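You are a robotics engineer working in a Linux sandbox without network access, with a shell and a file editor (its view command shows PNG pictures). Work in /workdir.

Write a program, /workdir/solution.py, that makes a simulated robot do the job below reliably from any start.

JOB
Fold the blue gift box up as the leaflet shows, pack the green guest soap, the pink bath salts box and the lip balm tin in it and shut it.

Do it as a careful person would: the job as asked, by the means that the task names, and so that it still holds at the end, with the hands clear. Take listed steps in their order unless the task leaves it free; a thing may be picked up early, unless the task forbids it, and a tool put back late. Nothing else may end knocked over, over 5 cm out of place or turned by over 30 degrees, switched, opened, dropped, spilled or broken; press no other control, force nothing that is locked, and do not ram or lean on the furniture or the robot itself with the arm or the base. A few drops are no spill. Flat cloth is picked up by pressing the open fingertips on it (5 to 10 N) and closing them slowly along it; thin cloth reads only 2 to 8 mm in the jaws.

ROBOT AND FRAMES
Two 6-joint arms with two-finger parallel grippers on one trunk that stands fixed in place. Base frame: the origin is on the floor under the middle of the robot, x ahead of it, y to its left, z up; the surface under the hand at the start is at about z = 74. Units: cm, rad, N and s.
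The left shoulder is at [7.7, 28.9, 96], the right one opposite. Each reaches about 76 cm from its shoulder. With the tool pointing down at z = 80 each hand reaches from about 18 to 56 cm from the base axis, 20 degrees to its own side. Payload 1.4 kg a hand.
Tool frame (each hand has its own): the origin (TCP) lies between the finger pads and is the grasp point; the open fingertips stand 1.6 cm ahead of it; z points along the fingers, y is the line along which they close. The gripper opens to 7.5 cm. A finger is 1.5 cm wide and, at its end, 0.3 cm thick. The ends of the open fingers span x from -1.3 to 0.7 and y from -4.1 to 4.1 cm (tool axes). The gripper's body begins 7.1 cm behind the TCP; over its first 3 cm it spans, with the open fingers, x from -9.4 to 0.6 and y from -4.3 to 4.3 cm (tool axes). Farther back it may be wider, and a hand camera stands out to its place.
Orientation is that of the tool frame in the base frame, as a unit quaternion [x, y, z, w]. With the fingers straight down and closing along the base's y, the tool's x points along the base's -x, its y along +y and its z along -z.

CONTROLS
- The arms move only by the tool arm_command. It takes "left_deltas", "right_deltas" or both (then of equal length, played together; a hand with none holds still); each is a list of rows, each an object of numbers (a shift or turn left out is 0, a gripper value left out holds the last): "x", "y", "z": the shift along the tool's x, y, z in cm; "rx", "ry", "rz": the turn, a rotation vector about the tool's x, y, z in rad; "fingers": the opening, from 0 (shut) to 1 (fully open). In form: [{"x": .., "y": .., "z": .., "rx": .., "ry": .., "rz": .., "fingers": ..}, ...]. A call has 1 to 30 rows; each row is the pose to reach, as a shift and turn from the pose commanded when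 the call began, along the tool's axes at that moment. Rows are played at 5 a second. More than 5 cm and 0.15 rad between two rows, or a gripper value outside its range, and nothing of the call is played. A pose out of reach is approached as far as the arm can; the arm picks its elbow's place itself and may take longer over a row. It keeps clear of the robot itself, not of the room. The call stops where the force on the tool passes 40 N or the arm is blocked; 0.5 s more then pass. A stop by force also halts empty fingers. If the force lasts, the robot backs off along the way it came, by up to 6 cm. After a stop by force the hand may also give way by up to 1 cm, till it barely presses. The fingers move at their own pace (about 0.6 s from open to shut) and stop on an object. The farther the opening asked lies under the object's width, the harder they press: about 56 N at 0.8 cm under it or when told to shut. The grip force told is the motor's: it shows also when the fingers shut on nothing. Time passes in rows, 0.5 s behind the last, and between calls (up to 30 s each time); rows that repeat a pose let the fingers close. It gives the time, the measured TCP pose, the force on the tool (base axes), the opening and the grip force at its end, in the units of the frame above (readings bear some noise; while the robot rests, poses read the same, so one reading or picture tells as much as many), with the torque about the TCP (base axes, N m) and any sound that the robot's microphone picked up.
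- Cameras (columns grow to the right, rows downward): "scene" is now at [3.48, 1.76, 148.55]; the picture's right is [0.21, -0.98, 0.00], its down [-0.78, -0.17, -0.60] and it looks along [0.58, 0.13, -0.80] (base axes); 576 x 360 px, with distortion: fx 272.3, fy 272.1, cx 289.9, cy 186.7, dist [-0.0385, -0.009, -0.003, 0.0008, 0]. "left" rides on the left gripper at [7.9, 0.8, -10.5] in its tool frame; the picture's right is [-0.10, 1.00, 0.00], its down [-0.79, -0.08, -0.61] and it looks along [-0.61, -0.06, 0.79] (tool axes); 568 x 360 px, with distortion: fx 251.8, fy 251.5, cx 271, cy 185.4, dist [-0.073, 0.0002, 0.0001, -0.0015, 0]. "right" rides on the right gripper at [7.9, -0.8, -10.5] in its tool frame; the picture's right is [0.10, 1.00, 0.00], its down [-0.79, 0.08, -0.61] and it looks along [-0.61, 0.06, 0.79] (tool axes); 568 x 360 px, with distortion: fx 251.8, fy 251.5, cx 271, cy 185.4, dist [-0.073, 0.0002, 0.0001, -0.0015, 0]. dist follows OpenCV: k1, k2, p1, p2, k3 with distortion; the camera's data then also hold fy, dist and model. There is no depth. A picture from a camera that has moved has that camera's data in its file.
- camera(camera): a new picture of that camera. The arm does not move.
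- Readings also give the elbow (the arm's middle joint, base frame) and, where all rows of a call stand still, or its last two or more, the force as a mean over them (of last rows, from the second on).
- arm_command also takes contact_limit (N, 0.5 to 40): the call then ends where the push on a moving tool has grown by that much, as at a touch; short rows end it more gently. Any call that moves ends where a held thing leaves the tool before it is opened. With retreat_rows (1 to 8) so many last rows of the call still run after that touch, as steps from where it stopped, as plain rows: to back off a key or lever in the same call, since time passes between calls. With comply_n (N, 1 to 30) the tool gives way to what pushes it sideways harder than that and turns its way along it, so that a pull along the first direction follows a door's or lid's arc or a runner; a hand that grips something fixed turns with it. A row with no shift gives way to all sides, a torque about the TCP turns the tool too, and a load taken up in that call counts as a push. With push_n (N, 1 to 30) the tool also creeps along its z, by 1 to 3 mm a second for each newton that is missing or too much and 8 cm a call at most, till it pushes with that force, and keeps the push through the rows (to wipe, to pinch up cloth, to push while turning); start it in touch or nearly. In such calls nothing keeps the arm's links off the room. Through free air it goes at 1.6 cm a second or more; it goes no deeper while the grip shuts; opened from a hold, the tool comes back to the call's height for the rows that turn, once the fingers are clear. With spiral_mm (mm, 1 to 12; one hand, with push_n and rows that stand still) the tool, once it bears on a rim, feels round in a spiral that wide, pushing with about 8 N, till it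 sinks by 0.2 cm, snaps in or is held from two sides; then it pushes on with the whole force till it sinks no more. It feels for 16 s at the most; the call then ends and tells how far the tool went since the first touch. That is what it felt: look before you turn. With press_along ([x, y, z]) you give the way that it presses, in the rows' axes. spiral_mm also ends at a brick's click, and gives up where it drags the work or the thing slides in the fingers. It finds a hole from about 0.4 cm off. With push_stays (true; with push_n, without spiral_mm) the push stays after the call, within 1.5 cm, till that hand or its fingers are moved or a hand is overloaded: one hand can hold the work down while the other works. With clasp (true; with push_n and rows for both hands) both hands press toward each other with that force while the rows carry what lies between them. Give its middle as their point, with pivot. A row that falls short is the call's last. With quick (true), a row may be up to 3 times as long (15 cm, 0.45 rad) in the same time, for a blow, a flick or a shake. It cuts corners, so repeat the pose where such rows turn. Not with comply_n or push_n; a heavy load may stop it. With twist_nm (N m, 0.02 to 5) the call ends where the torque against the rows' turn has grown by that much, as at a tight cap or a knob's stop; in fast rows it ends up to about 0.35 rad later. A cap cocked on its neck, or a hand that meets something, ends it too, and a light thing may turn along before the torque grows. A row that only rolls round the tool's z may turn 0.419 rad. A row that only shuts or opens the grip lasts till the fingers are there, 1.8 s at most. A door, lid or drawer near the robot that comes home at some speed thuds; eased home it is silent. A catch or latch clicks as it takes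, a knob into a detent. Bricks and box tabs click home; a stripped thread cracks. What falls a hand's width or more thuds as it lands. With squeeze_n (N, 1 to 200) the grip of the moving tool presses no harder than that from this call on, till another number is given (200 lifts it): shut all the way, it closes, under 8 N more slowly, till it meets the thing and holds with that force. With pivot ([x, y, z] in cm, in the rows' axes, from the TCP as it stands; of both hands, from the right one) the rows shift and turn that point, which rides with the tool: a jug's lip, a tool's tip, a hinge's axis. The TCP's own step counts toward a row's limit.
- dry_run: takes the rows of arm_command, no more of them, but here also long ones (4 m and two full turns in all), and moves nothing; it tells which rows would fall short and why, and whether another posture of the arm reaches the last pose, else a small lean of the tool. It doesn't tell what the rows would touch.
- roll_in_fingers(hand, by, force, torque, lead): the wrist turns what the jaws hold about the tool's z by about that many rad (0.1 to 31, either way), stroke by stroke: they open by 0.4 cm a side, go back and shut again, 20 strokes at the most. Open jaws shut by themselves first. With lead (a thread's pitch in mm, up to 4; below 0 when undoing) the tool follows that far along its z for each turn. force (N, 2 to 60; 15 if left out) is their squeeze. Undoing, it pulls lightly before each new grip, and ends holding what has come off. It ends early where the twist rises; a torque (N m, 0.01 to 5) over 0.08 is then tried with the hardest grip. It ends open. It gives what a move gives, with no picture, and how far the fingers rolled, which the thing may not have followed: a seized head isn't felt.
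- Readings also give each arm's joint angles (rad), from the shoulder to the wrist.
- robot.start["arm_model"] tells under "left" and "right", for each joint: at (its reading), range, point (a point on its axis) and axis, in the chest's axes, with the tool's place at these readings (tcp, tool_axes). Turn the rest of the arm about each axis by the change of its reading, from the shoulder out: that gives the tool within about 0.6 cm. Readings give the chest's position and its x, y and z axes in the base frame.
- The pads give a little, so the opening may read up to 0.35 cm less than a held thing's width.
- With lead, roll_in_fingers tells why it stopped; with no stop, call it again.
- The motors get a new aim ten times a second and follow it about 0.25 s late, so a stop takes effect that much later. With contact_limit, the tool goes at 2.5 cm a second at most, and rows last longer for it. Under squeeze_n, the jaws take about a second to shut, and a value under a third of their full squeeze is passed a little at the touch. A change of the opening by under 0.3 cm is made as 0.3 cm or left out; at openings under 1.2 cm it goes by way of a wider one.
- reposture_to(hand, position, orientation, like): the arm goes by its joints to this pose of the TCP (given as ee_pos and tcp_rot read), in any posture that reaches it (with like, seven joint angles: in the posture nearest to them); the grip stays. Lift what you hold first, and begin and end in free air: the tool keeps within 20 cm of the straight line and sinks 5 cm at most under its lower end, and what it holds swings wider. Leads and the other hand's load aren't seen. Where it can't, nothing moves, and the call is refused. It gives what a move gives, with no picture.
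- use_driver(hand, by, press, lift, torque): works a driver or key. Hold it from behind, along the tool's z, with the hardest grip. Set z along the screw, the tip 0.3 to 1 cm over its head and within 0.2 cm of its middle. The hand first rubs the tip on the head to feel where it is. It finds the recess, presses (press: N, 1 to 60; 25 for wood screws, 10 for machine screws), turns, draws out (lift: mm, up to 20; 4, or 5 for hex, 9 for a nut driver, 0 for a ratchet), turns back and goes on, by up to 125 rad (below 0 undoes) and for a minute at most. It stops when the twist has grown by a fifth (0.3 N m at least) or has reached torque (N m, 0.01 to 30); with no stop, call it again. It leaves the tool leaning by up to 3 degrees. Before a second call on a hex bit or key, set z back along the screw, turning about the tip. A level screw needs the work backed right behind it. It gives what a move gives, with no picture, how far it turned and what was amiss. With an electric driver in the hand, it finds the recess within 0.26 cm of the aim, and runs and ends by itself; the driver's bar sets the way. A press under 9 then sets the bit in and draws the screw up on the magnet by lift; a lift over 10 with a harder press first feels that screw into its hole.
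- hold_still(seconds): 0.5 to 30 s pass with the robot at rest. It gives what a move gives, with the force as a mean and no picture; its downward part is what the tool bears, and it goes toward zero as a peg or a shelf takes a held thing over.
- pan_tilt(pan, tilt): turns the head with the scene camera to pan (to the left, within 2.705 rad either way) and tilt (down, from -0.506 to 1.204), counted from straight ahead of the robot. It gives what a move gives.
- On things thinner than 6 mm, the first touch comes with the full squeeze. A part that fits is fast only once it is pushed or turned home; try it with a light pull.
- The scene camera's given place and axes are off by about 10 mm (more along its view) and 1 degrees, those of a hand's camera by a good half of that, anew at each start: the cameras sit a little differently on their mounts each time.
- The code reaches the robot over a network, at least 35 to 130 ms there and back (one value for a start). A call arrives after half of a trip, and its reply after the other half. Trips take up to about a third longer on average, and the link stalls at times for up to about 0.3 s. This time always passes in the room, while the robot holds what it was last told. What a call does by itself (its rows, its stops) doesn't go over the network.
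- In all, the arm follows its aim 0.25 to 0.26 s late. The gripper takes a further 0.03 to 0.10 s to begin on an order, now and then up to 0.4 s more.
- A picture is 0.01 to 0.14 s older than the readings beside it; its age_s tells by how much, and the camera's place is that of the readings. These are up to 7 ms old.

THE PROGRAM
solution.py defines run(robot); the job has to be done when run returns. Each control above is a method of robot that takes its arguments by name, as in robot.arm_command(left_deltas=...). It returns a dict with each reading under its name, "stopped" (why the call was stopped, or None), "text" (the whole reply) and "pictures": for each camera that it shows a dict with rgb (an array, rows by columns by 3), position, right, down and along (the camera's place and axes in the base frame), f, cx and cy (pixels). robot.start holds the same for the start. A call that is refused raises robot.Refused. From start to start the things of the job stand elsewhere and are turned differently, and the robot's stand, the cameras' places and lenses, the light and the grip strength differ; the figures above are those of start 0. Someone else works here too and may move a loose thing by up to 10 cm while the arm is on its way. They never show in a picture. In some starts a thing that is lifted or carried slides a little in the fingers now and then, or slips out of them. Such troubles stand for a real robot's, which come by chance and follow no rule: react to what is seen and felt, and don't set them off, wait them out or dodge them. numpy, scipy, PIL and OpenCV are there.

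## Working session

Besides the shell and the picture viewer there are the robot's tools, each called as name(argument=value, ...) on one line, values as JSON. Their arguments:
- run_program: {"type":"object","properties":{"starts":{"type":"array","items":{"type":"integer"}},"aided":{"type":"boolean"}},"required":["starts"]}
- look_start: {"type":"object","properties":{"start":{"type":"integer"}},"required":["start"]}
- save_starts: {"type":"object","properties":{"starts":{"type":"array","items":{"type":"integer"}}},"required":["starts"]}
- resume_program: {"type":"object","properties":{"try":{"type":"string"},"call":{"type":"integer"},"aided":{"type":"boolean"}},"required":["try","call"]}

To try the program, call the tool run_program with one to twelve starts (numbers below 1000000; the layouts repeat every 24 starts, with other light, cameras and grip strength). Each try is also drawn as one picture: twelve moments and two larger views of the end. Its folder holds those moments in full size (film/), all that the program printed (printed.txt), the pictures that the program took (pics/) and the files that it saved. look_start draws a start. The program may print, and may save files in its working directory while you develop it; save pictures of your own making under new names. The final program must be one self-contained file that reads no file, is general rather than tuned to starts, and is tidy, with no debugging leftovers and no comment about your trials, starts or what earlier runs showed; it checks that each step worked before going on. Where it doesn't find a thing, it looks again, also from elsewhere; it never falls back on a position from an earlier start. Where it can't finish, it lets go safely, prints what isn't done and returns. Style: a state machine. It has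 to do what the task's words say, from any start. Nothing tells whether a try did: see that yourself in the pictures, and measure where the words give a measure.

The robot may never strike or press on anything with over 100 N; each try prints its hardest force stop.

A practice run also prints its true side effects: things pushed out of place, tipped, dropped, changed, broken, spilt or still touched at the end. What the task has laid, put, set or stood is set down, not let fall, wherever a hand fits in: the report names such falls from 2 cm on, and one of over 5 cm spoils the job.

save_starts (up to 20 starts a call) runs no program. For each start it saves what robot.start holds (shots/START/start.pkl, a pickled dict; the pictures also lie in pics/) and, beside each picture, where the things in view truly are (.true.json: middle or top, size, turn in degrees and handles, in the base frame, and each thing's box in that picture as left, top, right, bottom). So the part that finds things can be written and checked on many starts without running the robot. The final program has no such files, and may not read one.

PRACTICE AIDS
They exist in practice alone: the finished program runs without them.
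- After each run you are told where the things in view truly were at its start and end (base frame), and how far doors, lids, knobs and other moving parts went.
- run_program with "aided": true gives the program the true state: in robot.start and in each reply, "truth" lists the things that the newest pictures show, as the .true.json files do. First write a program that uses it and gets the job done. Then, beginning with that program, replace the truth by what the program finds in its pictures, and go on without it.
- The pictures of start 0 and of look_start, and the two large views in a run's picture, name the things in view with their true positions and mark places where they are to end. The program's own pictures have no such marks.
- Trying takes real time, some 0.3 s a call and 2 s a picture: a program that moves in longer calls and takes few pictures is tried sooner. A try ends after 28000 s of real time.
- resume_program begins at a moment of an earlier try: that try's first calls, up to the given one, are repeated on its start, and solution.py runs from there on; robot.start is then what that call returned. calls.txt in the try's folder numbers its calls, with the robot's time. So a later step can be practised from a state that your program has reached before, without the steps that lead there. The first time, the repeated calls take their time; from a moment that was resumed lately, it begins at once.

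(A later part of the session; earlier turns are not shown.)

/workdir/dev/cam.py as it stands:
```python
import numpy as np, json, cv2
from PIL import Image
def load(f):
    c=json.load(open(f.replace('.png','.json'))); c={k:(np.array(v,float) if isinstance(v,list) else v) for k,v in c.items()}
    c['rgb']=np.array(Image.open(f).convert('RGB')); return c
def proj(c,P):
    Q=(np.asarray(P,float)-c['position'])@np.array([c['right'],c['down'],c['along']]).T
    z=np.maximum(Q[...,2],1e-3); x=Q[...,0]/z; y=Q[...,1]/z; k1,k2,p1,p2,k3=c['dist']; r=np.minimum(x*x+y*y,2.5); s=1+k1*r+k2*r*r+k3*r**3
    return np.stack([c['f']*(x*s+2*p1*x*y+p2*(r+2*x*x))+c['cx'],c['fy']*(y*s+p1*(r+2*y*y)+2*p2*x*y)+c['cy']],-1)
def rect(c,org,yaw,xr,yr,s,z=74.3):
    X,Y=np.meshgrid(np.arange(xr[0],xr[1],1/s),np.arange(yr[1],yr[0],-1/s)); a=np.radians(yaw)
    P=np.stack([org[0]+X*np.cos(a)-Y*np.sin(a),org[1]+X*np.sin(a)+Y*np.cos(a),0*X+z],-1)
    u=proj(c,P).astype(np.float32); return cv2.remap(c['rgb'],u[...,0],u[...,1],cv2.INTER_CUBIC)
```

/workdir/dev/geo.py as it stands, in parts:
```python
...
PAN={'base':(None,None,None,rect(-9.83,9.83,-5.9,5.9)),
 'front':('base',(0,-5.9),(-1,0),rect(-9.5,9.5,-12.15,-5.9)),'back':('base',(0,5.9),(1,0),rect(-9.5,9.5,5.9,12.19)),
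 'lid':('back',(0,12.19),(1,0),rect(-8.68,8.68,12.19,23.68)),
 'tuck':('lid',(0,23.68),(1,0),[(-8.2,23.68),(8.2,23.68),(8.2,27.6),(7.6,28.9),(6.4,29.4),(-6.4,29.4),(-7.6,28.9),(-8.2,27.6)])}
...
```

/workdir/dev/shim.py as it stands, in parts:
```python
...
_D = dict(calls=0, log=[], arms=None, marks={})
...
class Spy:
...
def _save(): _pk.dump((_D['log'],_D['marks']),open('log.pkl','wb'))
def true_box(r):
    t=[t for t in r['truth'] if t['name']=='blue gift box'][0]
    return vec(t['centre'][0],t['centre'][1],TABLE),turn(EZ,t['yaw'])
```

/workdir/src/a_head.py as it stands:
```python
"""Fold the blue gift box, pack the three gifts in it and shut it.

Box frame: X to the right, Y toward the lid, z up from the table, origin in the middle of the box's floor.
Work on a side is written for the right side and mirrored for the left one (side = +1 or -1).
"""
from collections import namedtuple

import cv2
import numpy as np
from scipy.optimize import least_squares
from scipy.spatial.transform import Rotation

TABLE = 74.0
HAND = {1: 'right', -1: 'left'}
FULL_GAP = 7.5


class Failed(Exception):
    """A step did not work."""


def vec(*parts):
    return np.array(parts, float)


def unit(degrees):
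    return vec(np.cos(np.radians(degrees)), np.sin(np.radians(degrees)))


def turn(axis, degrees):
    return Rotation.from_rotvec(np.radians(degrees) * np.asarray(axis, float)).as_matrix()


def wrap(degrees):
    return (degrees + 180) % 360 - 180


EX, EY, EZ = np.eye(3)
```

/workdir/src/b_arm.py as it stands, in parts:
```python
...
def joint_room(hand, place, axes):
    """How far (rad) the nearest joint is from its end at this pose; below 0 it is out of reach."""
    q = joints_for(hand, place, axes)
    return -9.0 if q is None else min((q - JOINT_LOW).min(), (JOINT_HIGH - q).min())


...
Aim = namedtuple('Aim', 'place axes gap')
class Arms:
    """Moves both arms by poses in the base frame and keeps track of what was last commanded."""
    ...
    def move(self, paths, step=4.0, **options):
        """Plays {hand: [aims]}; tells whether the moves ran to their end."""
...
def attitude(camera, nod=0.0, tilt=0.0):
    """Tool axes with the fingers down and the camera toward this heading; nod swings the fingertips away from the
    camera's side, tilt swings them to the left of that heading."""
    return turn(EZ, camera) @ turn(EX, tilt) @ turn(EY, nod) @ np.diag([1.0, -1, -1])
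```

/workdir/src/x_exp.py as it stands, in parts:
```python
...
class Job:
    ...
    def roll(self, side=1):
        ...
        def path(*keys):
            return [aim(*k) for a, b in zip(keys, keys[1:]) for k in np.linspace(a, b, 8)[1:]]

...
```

View /tmp/all.png

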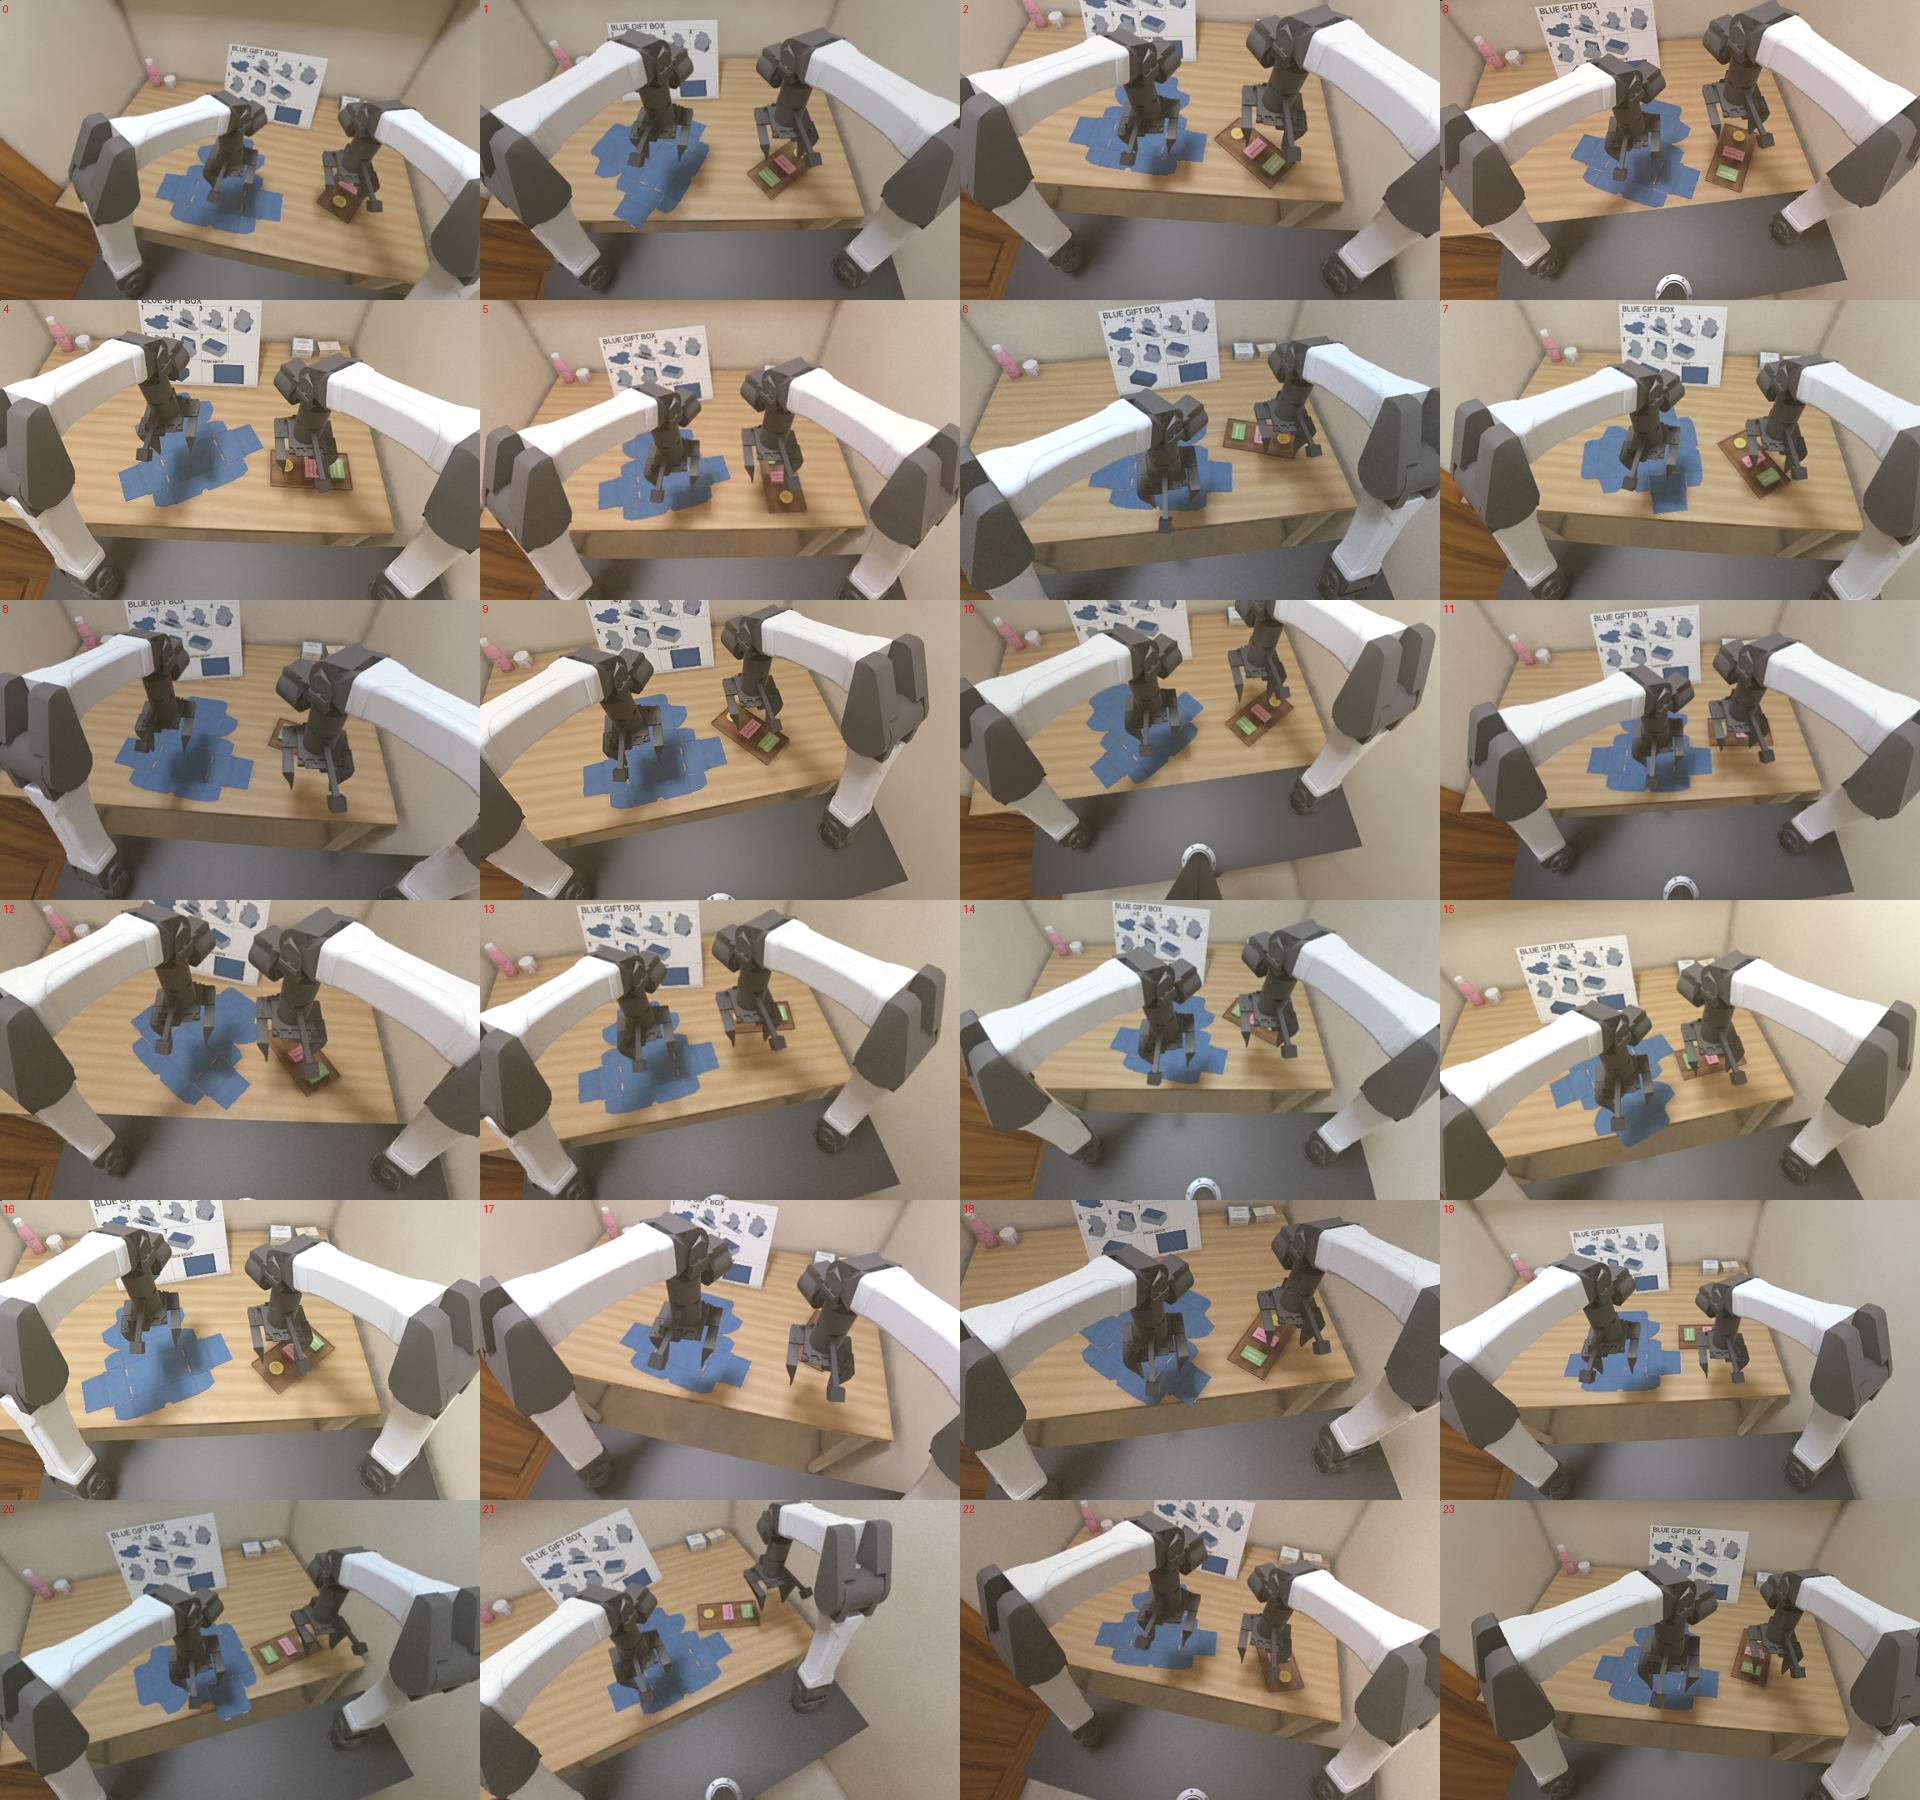

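```bash
cd /workdir; python3 - <<'E'
import json,glob
for i in range(24):
    T={}
    for f in glob.glob(f'shots/{i}/pics/*.true.json'):
        t=json.load(open(f)); t=t if isinstance(t,list) else t.get('things',t)
        for x in t: T[x['name']]=x
    g=lambda n:(*T[n]['centre'][:2],T[n]['yaw']) if n in T else None
    print(i,g('blue gift box'),'tray',g('wooden gift tray'),'tin',g('lip balm tin')[:2],'salts',g('pink bath salts box'),'soap',g('green guest soap'))
E
ls runs | tail -30; du -sh runs
```

```text
0 (39.3, 18.3, -90.0) tray (51.5, -28.1, -119.0) tin (44.7, -24.3) salts (51.5, -28.1, -119.0) soap (58.3, -31.9, -119.0)
1 (42.7, 20.6, -27.0) tray (41.3, -22.8, 37.0) tin (46.1, -29.1) salts (41.3, -22.8, 37.0) soap (36.6, -16.6, 37.0)
2 (45.6, 24.0, -96.0) tray (43.2, -14.9, 137.0) tin (48.5, -9.2) salts (43.2, -14.9, 137.0) soap (37.9, -20.6, 137.0)
3 (35.9, 9.7, -116.0) tray (34.9, -25.5, 62.0) tin (41.8, -29.2) salts (34.9, -25.5, 62.0) soap (28.0, -21.8, 62.0)
4 (44.3, 17.7, -63.0) tray (42.1, -19.8, 178.0) tin (42.3, -12.0) salts (42.1, -19.8, 178.0) soap (41.9, -27.6, 178.0)
5 (45.1, 19.6, -75.0) tray (45.1, -21.6, -88.0) tin (37.3, -21.9) salts (45.1, -21.6, -88.0) soap (52.9, -21.3, -88.0)
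6 (46.0, 7.2, -99.0) tray (56.5, -28.1, -19.0) tin (54.0, -35.5) salts (56.5, -28.1, -19.0) soap (59.0, -20.7, -19.0)
7 (52.4, 10.7, 11.0) tray (49.7, -20.1, 123.0) tin (56.3, -15.8) salts (49.7, -20.1, 123.0) soap (43.2, -24.3, 123.0)
8 (44.2, 24.6, -98.0) tray None tin (52.3, -24.5) salts (54.8, -17.1, -19.0) soap (57.3, -9.7, -19.0)
9 (39.8, 12.2, -88.0) tray (45.7, -21.2, 126.0) tin (51.9, -16.6) salts (45.7, -21.2, 126.0) soap (39.4, -25.8, 126.0)
10 (38.5, 12.4, -54.0) tray (40.9, -29.7, 33.0) tin (45.2, -36.2) salts (40.9, -29.7, 33.0) soap (36.7, -23.1, 33.0)
11 (38.6, 8.8, -94.0) tray (48.8, -26.9, -4.0) tin (48.2, -34.7) salts (48.8, -26.9, -4.0) soap (49.3, -19.1, -4.0)
12 (40.3, 20.7, -130.0) tray (39.9, -15.6, 122.0) tin (46.6, -11.5) salts (40.0, -15.6, 122.0) soap (33.3, -19.7, 122.0)
13 (39.7, 14.2, -85.0) tray None tin (54.6, -19.8) salts (53.7, -27.6, 173.0) soap (52.8, -35.3, 173.0)
14 (43.8, 13.8, -104.0) tray (57.8, -21.7, -35.0) tin (53.3, -28.1) salts (57.8, -21.7, -35.0) soap (62.3, -15.3, -35.0)
15 (52.9, 13.4, 108.0) tray (49.0, -22.6, 4.0) tin (49.6, -30.4) salts (49.0, -22.6, 4.0) soap (48.5, -14.8, 4.0)
16 (39.6, 23.4, -70.0) tray (42.4, -19.4, -144.0) tin (37.8, -13.0) salts (42.4, -19.4, -144.0) soap (47.0, -25.7, -144.0)
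17 (48.8, 25.1, -100.0) tray (64.9, -20.4, -111.0) tin (57.6, -17.6) salts (64.9, -20.4, -111.0) soap (72.2, -23.3, -111.0)
18 (44.7, 11.4, -132.0) tray (43.7, -27.9, 48.0) tin (49.6, -33.0) salts (43.7, -27.9, 48.0) soap (37.9, -22.7, 48.0)
19 (49.3, 20.6, -91.0) tray (61.2, -14.5, -2.0) tin (60.9, -22.3) salts (61.2, -14.5, -2.0) soap (61.4, -6.7, -2.0)
20 (46.2, -3.7, 6.0) tray (42.7, -31.3, 10.0) tin (44.1, -39.0) salts (42.7, -31.3, 10.0) soap (41.3, -23.7, 10.0)
21 (38.9, -0.8, -86.0) tray (51.3, -30.3, 159.0) tin (54.2, -23.0) salts (51.3, -30.3, 159.0) soap (48.5, -37.6, 159.0)
22 (45.1, 26.3, -83.0) tray (46.5, -19.5, -71.0) tin (39.1, -22.1) salts (46.5, -19.5, -71.0) soap (53.8, -16.9, -71.0)
23 (44.5, 14.3, -94.0) tray (57.1, -22.5, 75.0) tin (64.6, -24.5) salts (57.1, -22.5, 75.0) soap (49.6, -20.5, 75.0)
029_start9
030_start9
031_start9
032_start9
033_start9
034_start9
035_start9
036_start9
037_start9
038_start9
039_start9
040_start9
041_start9
042_start9
043_start9
044_start9
045_start9
046_start9
047_start9
048_start9
049_start9
050_start9
051_start9
052_start9
053_start9
054_start9
055_start9
056_start9
057_start9
058_start9
295M	runs
```

```bash
cd /workdir; mkdir -p old; cp -r src old/src_run058; cat > dev/exp_cal.py <<'E'
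def run(robot):
    robot = Spy(robot); arms = Arms(robot); _D['arms'] = arms
    park = lambda h: Aim(vec(24, 40 if h == 'left' else -34, 98), attitude(180), 0)
    arms.move({h: [park(h)] for h in HAND.values()})
    robot.pan_tilt(pan=0.2, tilt=1.1)
    o, _ = true_box(robot.camera(camera='scene'))
    rng = np.random.default_rng(1)
    for h, s in (('left', 1), ('right', -1)):
        poses = []
        while len(poses) < 18:
            head = rng.uniform(60, 240) * s
            axes = attitude(head, rng.uniform(-20, 30), rng.uniform(-30, 30))
            along = axes @ vec(-.61, -.06 * s, .79)
            cam = o + vec(*rng.uniform(-6, 6, 2), 0) - rng.uniform(24, 38) * along
            p = cam - axes @ vec(7.9, .8 * s, -10.5)
            if p[2] > 81 and p[0] > 24 and p[0] < 60 and joint_room(h, p, axes) > .15 and cam[0] > 20 and (p[1]*s > -18):
                poses.append((abs(head), Aim(p, axes, (7.5, 4, 0)[len(poses) % 3])))
        for _, a in sorted(poses, key=lambda x: -x[0]):
            arms.move({h: [a]})
            robot.camera(camera=h)
        arms.move({h: [Aim(a.place + 5 * EZ, a.axes, 0), park(h)]})
    _save()
E
cat > e.sh <<'E'
#!/bin/bash
cd /workdir; cat src/a_head.py src/b_arm.py dev/shim.py dev/exp_$1.py > solution.py
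E
chmod +x e.sh; ./e.sh cal
```

```text
(no output)
```

run_program(starts=[9,5,14], aided=true)

```text
start 9: the program ran to its end; ended at 82 s after 77 calls; force stops 0; side effects: none; picture: runs/059_start9/film.png
truly, at the start (base frame, cm): blue gift box middle [39.8, 12.2, 74.1], turned -88.0 degrees; green guest soap middle [39.4, -25.8, 75.4], turned 126.0 degrees; blue gift box inside top [40.2, 12.2, 74.3], turned -88.0 degrees; pink bath salts box middle [45.7, -21.2, 75.4], turned 126.0 degrees; lip balm tin middle [51.9, -16.6, 75.3], turned 126.0 degrees; blue gift box front wall middle [30.8, 11.8, 74.1], turned to 0.0 degrees (shut 90.0, open 0.0); blue gift box right inner wall middle [40.6, -7.7, 74.1], turned to 0.0 degrees (shut 90.0, open 0.0); wooden gift tray middle [45.7, -21.2, 74.5], turned 126.0 degrees; blue gift box right front ear middle [31.4, -0.3, 74.1], turned to -0.0 degrees (shut 90.0, open 0.0); blue gift box left front ear middle [30.4, 23.9, 74.1], turned to -0.0 degrees (shut 90.0, open 0.0); blue gift box right wall top middle [40.5, -4.3, 74.1], turned to 0.0 degrees (shut 90.0, open 0.0); blue gift box right outer wall middle [40.3, -0.8, 74.1], turned to -0.0 degrees (shut 90.0, open 0.0); blue gift box left outer wall middle [39.2, 25.2, 74.1], turned to -0.0 degrees (shut 90.0, open 0.0); blue gift box back wall middle [48.8, 12.6, 74.1], turned to -0.0 degrees (shut 90.0, open 0.0); blue gift box left wall top middle [39.1, 28.7, 74.1], turned to 0.0 degrees (shut 90.0, open 0.0); blue gift box right back ear middle [49.2, 0.5, 74.1], turned to 0.0 degrees (shut 90.0, open 0.0)
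truly, at the end (base frame, cm): blue gift box middle [39.8, 12.2, 74.1], turned -88.0 degrees; green guest soap middle [39.4, -25.8, 75.4], turned 126.0 degrees; blue gift box inside top [40.2, 12.2, 74.3], turned -88.0 degrees; pink bath salts box middle [45.7, -21.2, 75.4], turned 126.0 degrees; lip balm tin middle [51.9, -16.6, 75.3], turned 126.0 degrees; blue gift box left inner wall middle [38.9, 32.1, 74.1], turned to 0.0 degrees (shut 90.0, open 0.0); blue gift box left front ear middle [30.4, 23.9, 74.1], turned to -0.0 degrees (shut 90.0, open 0.0); blue gift box left wall top middle [39.1, 28.7, 74.1], turned to 0.0 degrees (shut 90.0, open 0.0); blue gift box left outer wall middle [39.2, 25.2, 74.1], turned to -0.0 degrees (shut 90.0, open 0.0); wooden gift tray middle [45.7, -21.2, 74.5], turned 126.0 degrees; blue gift box left back ear middle [48.2, 24.7, 74.1], turned to 0.0 degrees (shut 90.0, open 0.0); blue gift box front wall middle [30.8, 11.8, 74.1], turned to 0.0 degrees (shut 90.0, open 0.0); blue gift box right inner wall middle [40.6, -7.7, 74.1], turned to 0.0 degrees (shut 90.0, open 0.0); blue gift box right wall top middle [40.5, -4.3, 74.1], turned to 0.0 degrees (shut 90.0, open 0.0); blue gift box right front ear middle [31.4, -0.3, 74.1], turned to -0.0 degrees (shut 90.0, open 0.0); blue gift box left lid wing middle [57.3, 24.0, 74.1], turned to 0.0 degrees (shut 90.0, open 0.0)
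truly, parts that move: blue gift box front wall turns from 90 (shut) to 0 (open) degrees: 0 at the start, 0 to 0 on the way, 0 at the end; blue gift box right inner wall turns from 90 (shut) to 0 (open) degrees: 0 at the start, 0 to 0 on the way, 0 at the end; blue gift box right front ear turns from 90 (shut) to 0 (open) degrees: -0 at the start, -0 to -0 on the way, -0 at the end; blue gift box left front ear turns from 90 (shut) to 0 (open) degrees: -0 at the start, -0 to -0 on the way, -0 at the end; blue gift box right wall top turns from 90 (shut) to 0 (open) degrees: 0 at the start, 0 to 0 on the way, 0 at the end; blue gift box right outer wall turns from 90 (shut) to 0 (open) degrees: -0 at the start, -0 to -0 on the way, -0 at the end; blue gift box left outer wall turns from 90 (shut) to 0 (open) degrees: -0 at the start, -0 to -0 on the way, -0 at the end; blue gift box back wall turns from 90 (shut) to 0 (open) degrees: -0 at the start, -0 to -0 on the way, -0 at the end

start 5: the program ran to its end; ended at 82 s after 77 calls; force stops 0; side effects: none; picture: runs/059_start5/film.png
truly, at the start (base frame, cm): blue gift box middle [45.1, 19.6, 74.1], turned -75.0 degrees; green guest soap middle [52.9, -21.3, 75.4], turned -88.0 degrees; blue gift box inside top [45.5, 19.7, 74.3], turned -75.0 degrees; pink bath salts box middle [45.1, -21.6, 75.4], turned -88.0 degrees; lip balm tin middle [37.3, -21.9, 75.3], turned -88.0 degrees; blue gift box front wall middle [36.4, 17.3, 74.1], turned to 0.0 degrees (shut 90.0, open 0.0); blue gift box right front ear middle [39.5, 5.6, 74.1], turned to -0.0 degrees (shut 90.0, open 0.0); blue gift box right outer wall middle [48.4, 7.0, 74.1], turned to -0.0 degrees (shut 90.0, open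 0.0); blue gift box left front ear middle [33.4, 29.1, 74.1], turned to -0.0 degrees (shut 90.0, open 0.0); blue gift box right wall top middle [49.3, 3.7, 74.1], turned to 0.0 degrees (shut 90.0, open 0.0); blue gift box right inner wall middle [50.1, 0.3, 74.1], turned to 0.0 degrees (shut 90.0, open 0.0); wooden gift tray middle [45.1, -21.6, 74.5], turned -88.0 degrees; blue gift box left outer wall middle [41.8, 32.2, 74.1], turned to -0.0 degrees (shut 90.0, open 0.0); blue gift box back wall middle [53.9, 21.9, 74.1], turned to -0.0 degrees (shut 90.0, open 0.0); blue gift box right back ear middle [56.8, 10.1, 74.1], turned to 0.0 degrees (shut 90.0, open 0.0); blue gift box left wall top middle [40.9, 35.6, 74.1], turned to 0.0 degrees (shut 90.0, open 0.0)
truly, at the end (base frame, cm): blue gift box middle [45.1, 19.6, 74.1], turned -75.0 degrees; green guest soap middle [52.9, -21.3, 75.4], turned -88.0 degrees; blue gift box inside top [45.5, 19.7, 74.3], turned -75.0 degrees; pink bath salts box middle [45.1, -21.6, 75.4], turned -88.0 degrees; lip balm tin middle [37.3, -21.9, 75.3], turned -88.0 degrees; blue gift box left front ear middle [33.4, 29.1, 74.1], turned to -0.0 degrees (shut 90.0, open 0.0); blue gift box left inner wall middle [40.1, 38.9, 74.1], turned to 0.0 degrees (shut 90.0, open 0.0); blue gift box left wall top middle [40.9, 35.6, 74.1], turned to 0.0 degrees (shut 90.0, open 0.0); blue gift box left outer wall middle [41.8, 32.2, 74.1], turned to -0.0 degrees (shut 90.0, open 0.0); wooden gift tray middle [45.1, -21.6, 74.5], turned -88.0 degrees; blue gift box front wall middle [36.4, 17.3, 74.1], turned to 0.0 degrees (shut 90.0, open 0.0); blue gift box left back ear middle [50.7, 33.6, 74.1], turned to 0.0 degrees (shut 90.0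, open 0.0); blue gift box back wall middle [53.9, 21.9, 74.1], turned to -0.0 degrees (shut 90.0, open 0.0); blue gift box left lid wing middle [59.7, 34.8, 74.1], turned to 0.0 degrees (shut 90.0, open 0.0); blue gift box right front ear middle [39.5, 5.6, 74.1], turned to -0.0 degrees (shut 90.0, open 0.0)
truly, parts that move: blue gift box front wall turns from 90 (shut) to 0 (open) degrees: 0 at the start, 0 to 0 on the way, 0 at the end; blue gift box right front ear turns from 90 (shut) to 0 (open) degrees: -0 at the start, -0 to -0 on the way, -0 at the end; blue gift box right outer wall turns from 90 (shut) to 0 (open) degrees: -0 at the start, -0 to -0 on the way, -0 at the end; blue gift box left front ear turns from 90 (shut) to 0 (open) degrees: -0 at the start, -0 to -0 on the way, -0 at the end; blue gift box right wall top turns from 90 (shut) to 0 (open) degrees: 0 at the start, 0 to 0 on the way, 0 at the end; blue gift box right inner wall turns from 90 (shut) to 0 (open) degrees: 0 at the start, 0 to 0 on the way, 0 at the end; blue gift box left outer wall turns from 90 (shut) to 0 (open) degrees: -0 at the start, -0 to -0 on the way, -0 at the end; blue gift box back wall turns from 90 (shut) to 0 (open) degrees: -0 at the start, -0 to -0 on the way, -0 at the end

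start 14: the program ran to its end; ended at 85 s after 77 calls; force stops 0; side effects: none; picture: runs/059_start14/film.png
truly, at the start (base frame, cm): blue gift box middle [43.8, 13.8, 74.1], turned -104.0 degrees; green guest soap middle [62.3, -15.3, 75.4], turned -35.0 degrees; blue gift box inside top [44.2, 13.7, 74.3], turned -104.0 degrees; pink bath salts box middle [57.8, -21.7, 75.4], turned -35.0 degrees; lip balm tin middle [53.3, -28.1, 75.3], turned -35.0 degrees; blue gift box right front ear middle [32.2, 4.3, 74.1], turned to -0.0 degrees (shut 90.0, open 0.0); blue gift box front wall middle [35.1, 16.1, 74.1], turned to 0.0 degrees (shut 90.0, open 0.0); blue gift box right inner wall middle [38.9, -5.4, 74.1], turned to 0.0 degrees (shut 90.0, open 0.0); blue gift box right outer wall middle [40.6, 1.3, 74.1], turned to -0.0 degrees (shut 90.0, open 0.0); blue gift box right wall top middle [39.7, -2.1, 74.1], turned to 0.0 degrees (shut 90.0, open 0.0); blue gift box left front ear middle [38.2, 27.8, 74.1], turned to -0.0 degrees (shut 90.0, open 0.0); blue gift box right back ear middle [49.4, -0.1, 74.1], turned to 0.0 degrees (shut 90.0, open 0.0); blue gift box back wall middle [52.6, 11.6, 74.1], turned to -0.0 degrees (shut 90.0, open 0.0); blue gift box left outer wall middle [47.1, 26.4, 74.1], turned to -0.0 degrees (shut 90.0, open 0.0); wooden gift tray middle [57.8, -21.7, 74.5], turned -35.0 degrees; blue gift box left wall top middle [47.9, 29.8, 74.1], turned to 0.0 degrees (shut 90.0, open 0.0)
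truly, at the end (base frame, cm): blue gift box middle [43.8, 13.8, 74.1], turned -104.0 degrees; green guest soap middle [62.3, -15.3, 75.4], turned -35.0 degrees; blue gift box inside top [44.2, 13.7, 74.3], turned -104.0 degrees; pink bath salts box middle [57.8, -21.7, 75.4], turned -35.0 degrees; lip balm tin middle [53.3, -28.1, 75.3], turned -35.0 degrees; blue gift box left front ear middle [38.2, 27.8, 74.1], turned to -0.0 degrees (shut 90.0, open 0.0); blue gift box left inner wall middle [48.8, 33.1, 74.1], turned to 0.0 degrees (shut 90.0, open 0.0); blue gift box left wall top middle [47.9, 29.8, 74.1], turned to 0.0 degrees (shut 90.0, open 0.0); blue gift box front wall middle [35.1, 16.1, 74.1], turned to 0.0 degrees (shut 90.0, open 0.0); blue gift box left outer wall middle [47.1, 26.4, 74.1], turned to -0.0 degrees (shut 90.0, open 0.0); blue gift box right inner wall middle [38.9, -5.4, 74.1], turned to 0.0 degrees (shut 90.0, open 0.0); blue gift box right wall top middle [39.7, -2.1, 74.1], turned to 0.0 degrees (shut 90.0, open 0.0); blue gift box left back ear middle [55.5, 23.3, 74.1], turned to 0.0 degrees (shut 90.0, open 0.0); wooden gift tray middle [57.8, -21.7, 74.5], turned -35.0 degrees; blue gift box right front ear middle [32.2, 4.3, 74.1], turned to -0.0 degrees (shut 90.0, open 0.0)
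truly, parts that move: blue gift box right front ear turns from 90 (shut) to 0 (open) degrees: -0 at the start, -0 to -0 on the way, -0 at the end; blue gift box front wall turns from 90 (shut) to 0 (open) degrees: 0 at the start, 0 to 0 on the way, 0 at the end; blue gift box right inner wall turns from 90 (shut) to 0 (open) degrees: 0 at the start, 0 to 0 on the way, 0 at the end; blue gift box right outer wall turns from 90 (shut) to 0 (open) degrees: -0 at the start, -0 to -0 on the way, -0 at the end; blue gift box right wall top turns from 90 (shut) to 0 (open) degrees: 0 at the start, 0 to 0 on the way, 0 at the end; blue gift box left front ear turns from 90 (shut) to 0 (open) degrees: -0 at the start, -0 to -0 on the way, -0 at the end; blue gift box right back ear turns from 90 (shut) to 0 (open) degrees: 0 at the start, 0 to 0 on the way, 0 at the end; blue gift box back wall turns from 90 (shut) to 0 (open) degrees: -0 at the start, -0 to -0 on the way, -0 at the end
```

```bash
cd /workdir; ls runs/059_start9/pics | head -20; cat > /tmp/v1.py <<'E'
import sys; sys.path.insert(0,'/workdir/dev')
from cam import *; import glob
from geo import PAN
fs=[f for f in sorted(glob.glob('/workdir/runs/059_start9/pics/*.png')) if 'scene' not in f and '000_' not in f]
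print(len(fs))
a=np.radians(-88); R=np.array([[np.cos(a),-np.sin(a),0],[np.sin(a),np.cos(a),0],[0,0,1]])
ims=[]
for f in fs[::3]:
    c=load(f); im=c['rgb'].copy()
    for k,v in PAN.items():
        P=np.array([(*p,.3) for p in v[3]]); P=np.concatenate([np.linspace(p,q,8) for p,q in zip(P,np.roll(P,-1,0))])@R.T+(39.8,12.2,74)
        cv2.polylines(im,[(proj(c,P)*16).astype(np.int32)],True,(255,0,0),1,cv2.LINE_AA,4)
    ims.append(im[::-1,::-1])
Image.fromarray(np.vstack([np.hstack(ims[i:i+3]) for i in range(0,12,3)])).save('/tmp/m.png')
E
python3 /tmp/v1.py
```

```text
000_left.json
000_left.png
000_right.json
000_right.png
000_scene.json
000_scene.png
003_scene.json
003_scene.png
005_left.json
005_left.png
008_left.json
008_left.png
010_left.json
010_left.png
012_left.json
012_left.png
014_left.json
014_left.png
017_left.json
017_left.png
36
```

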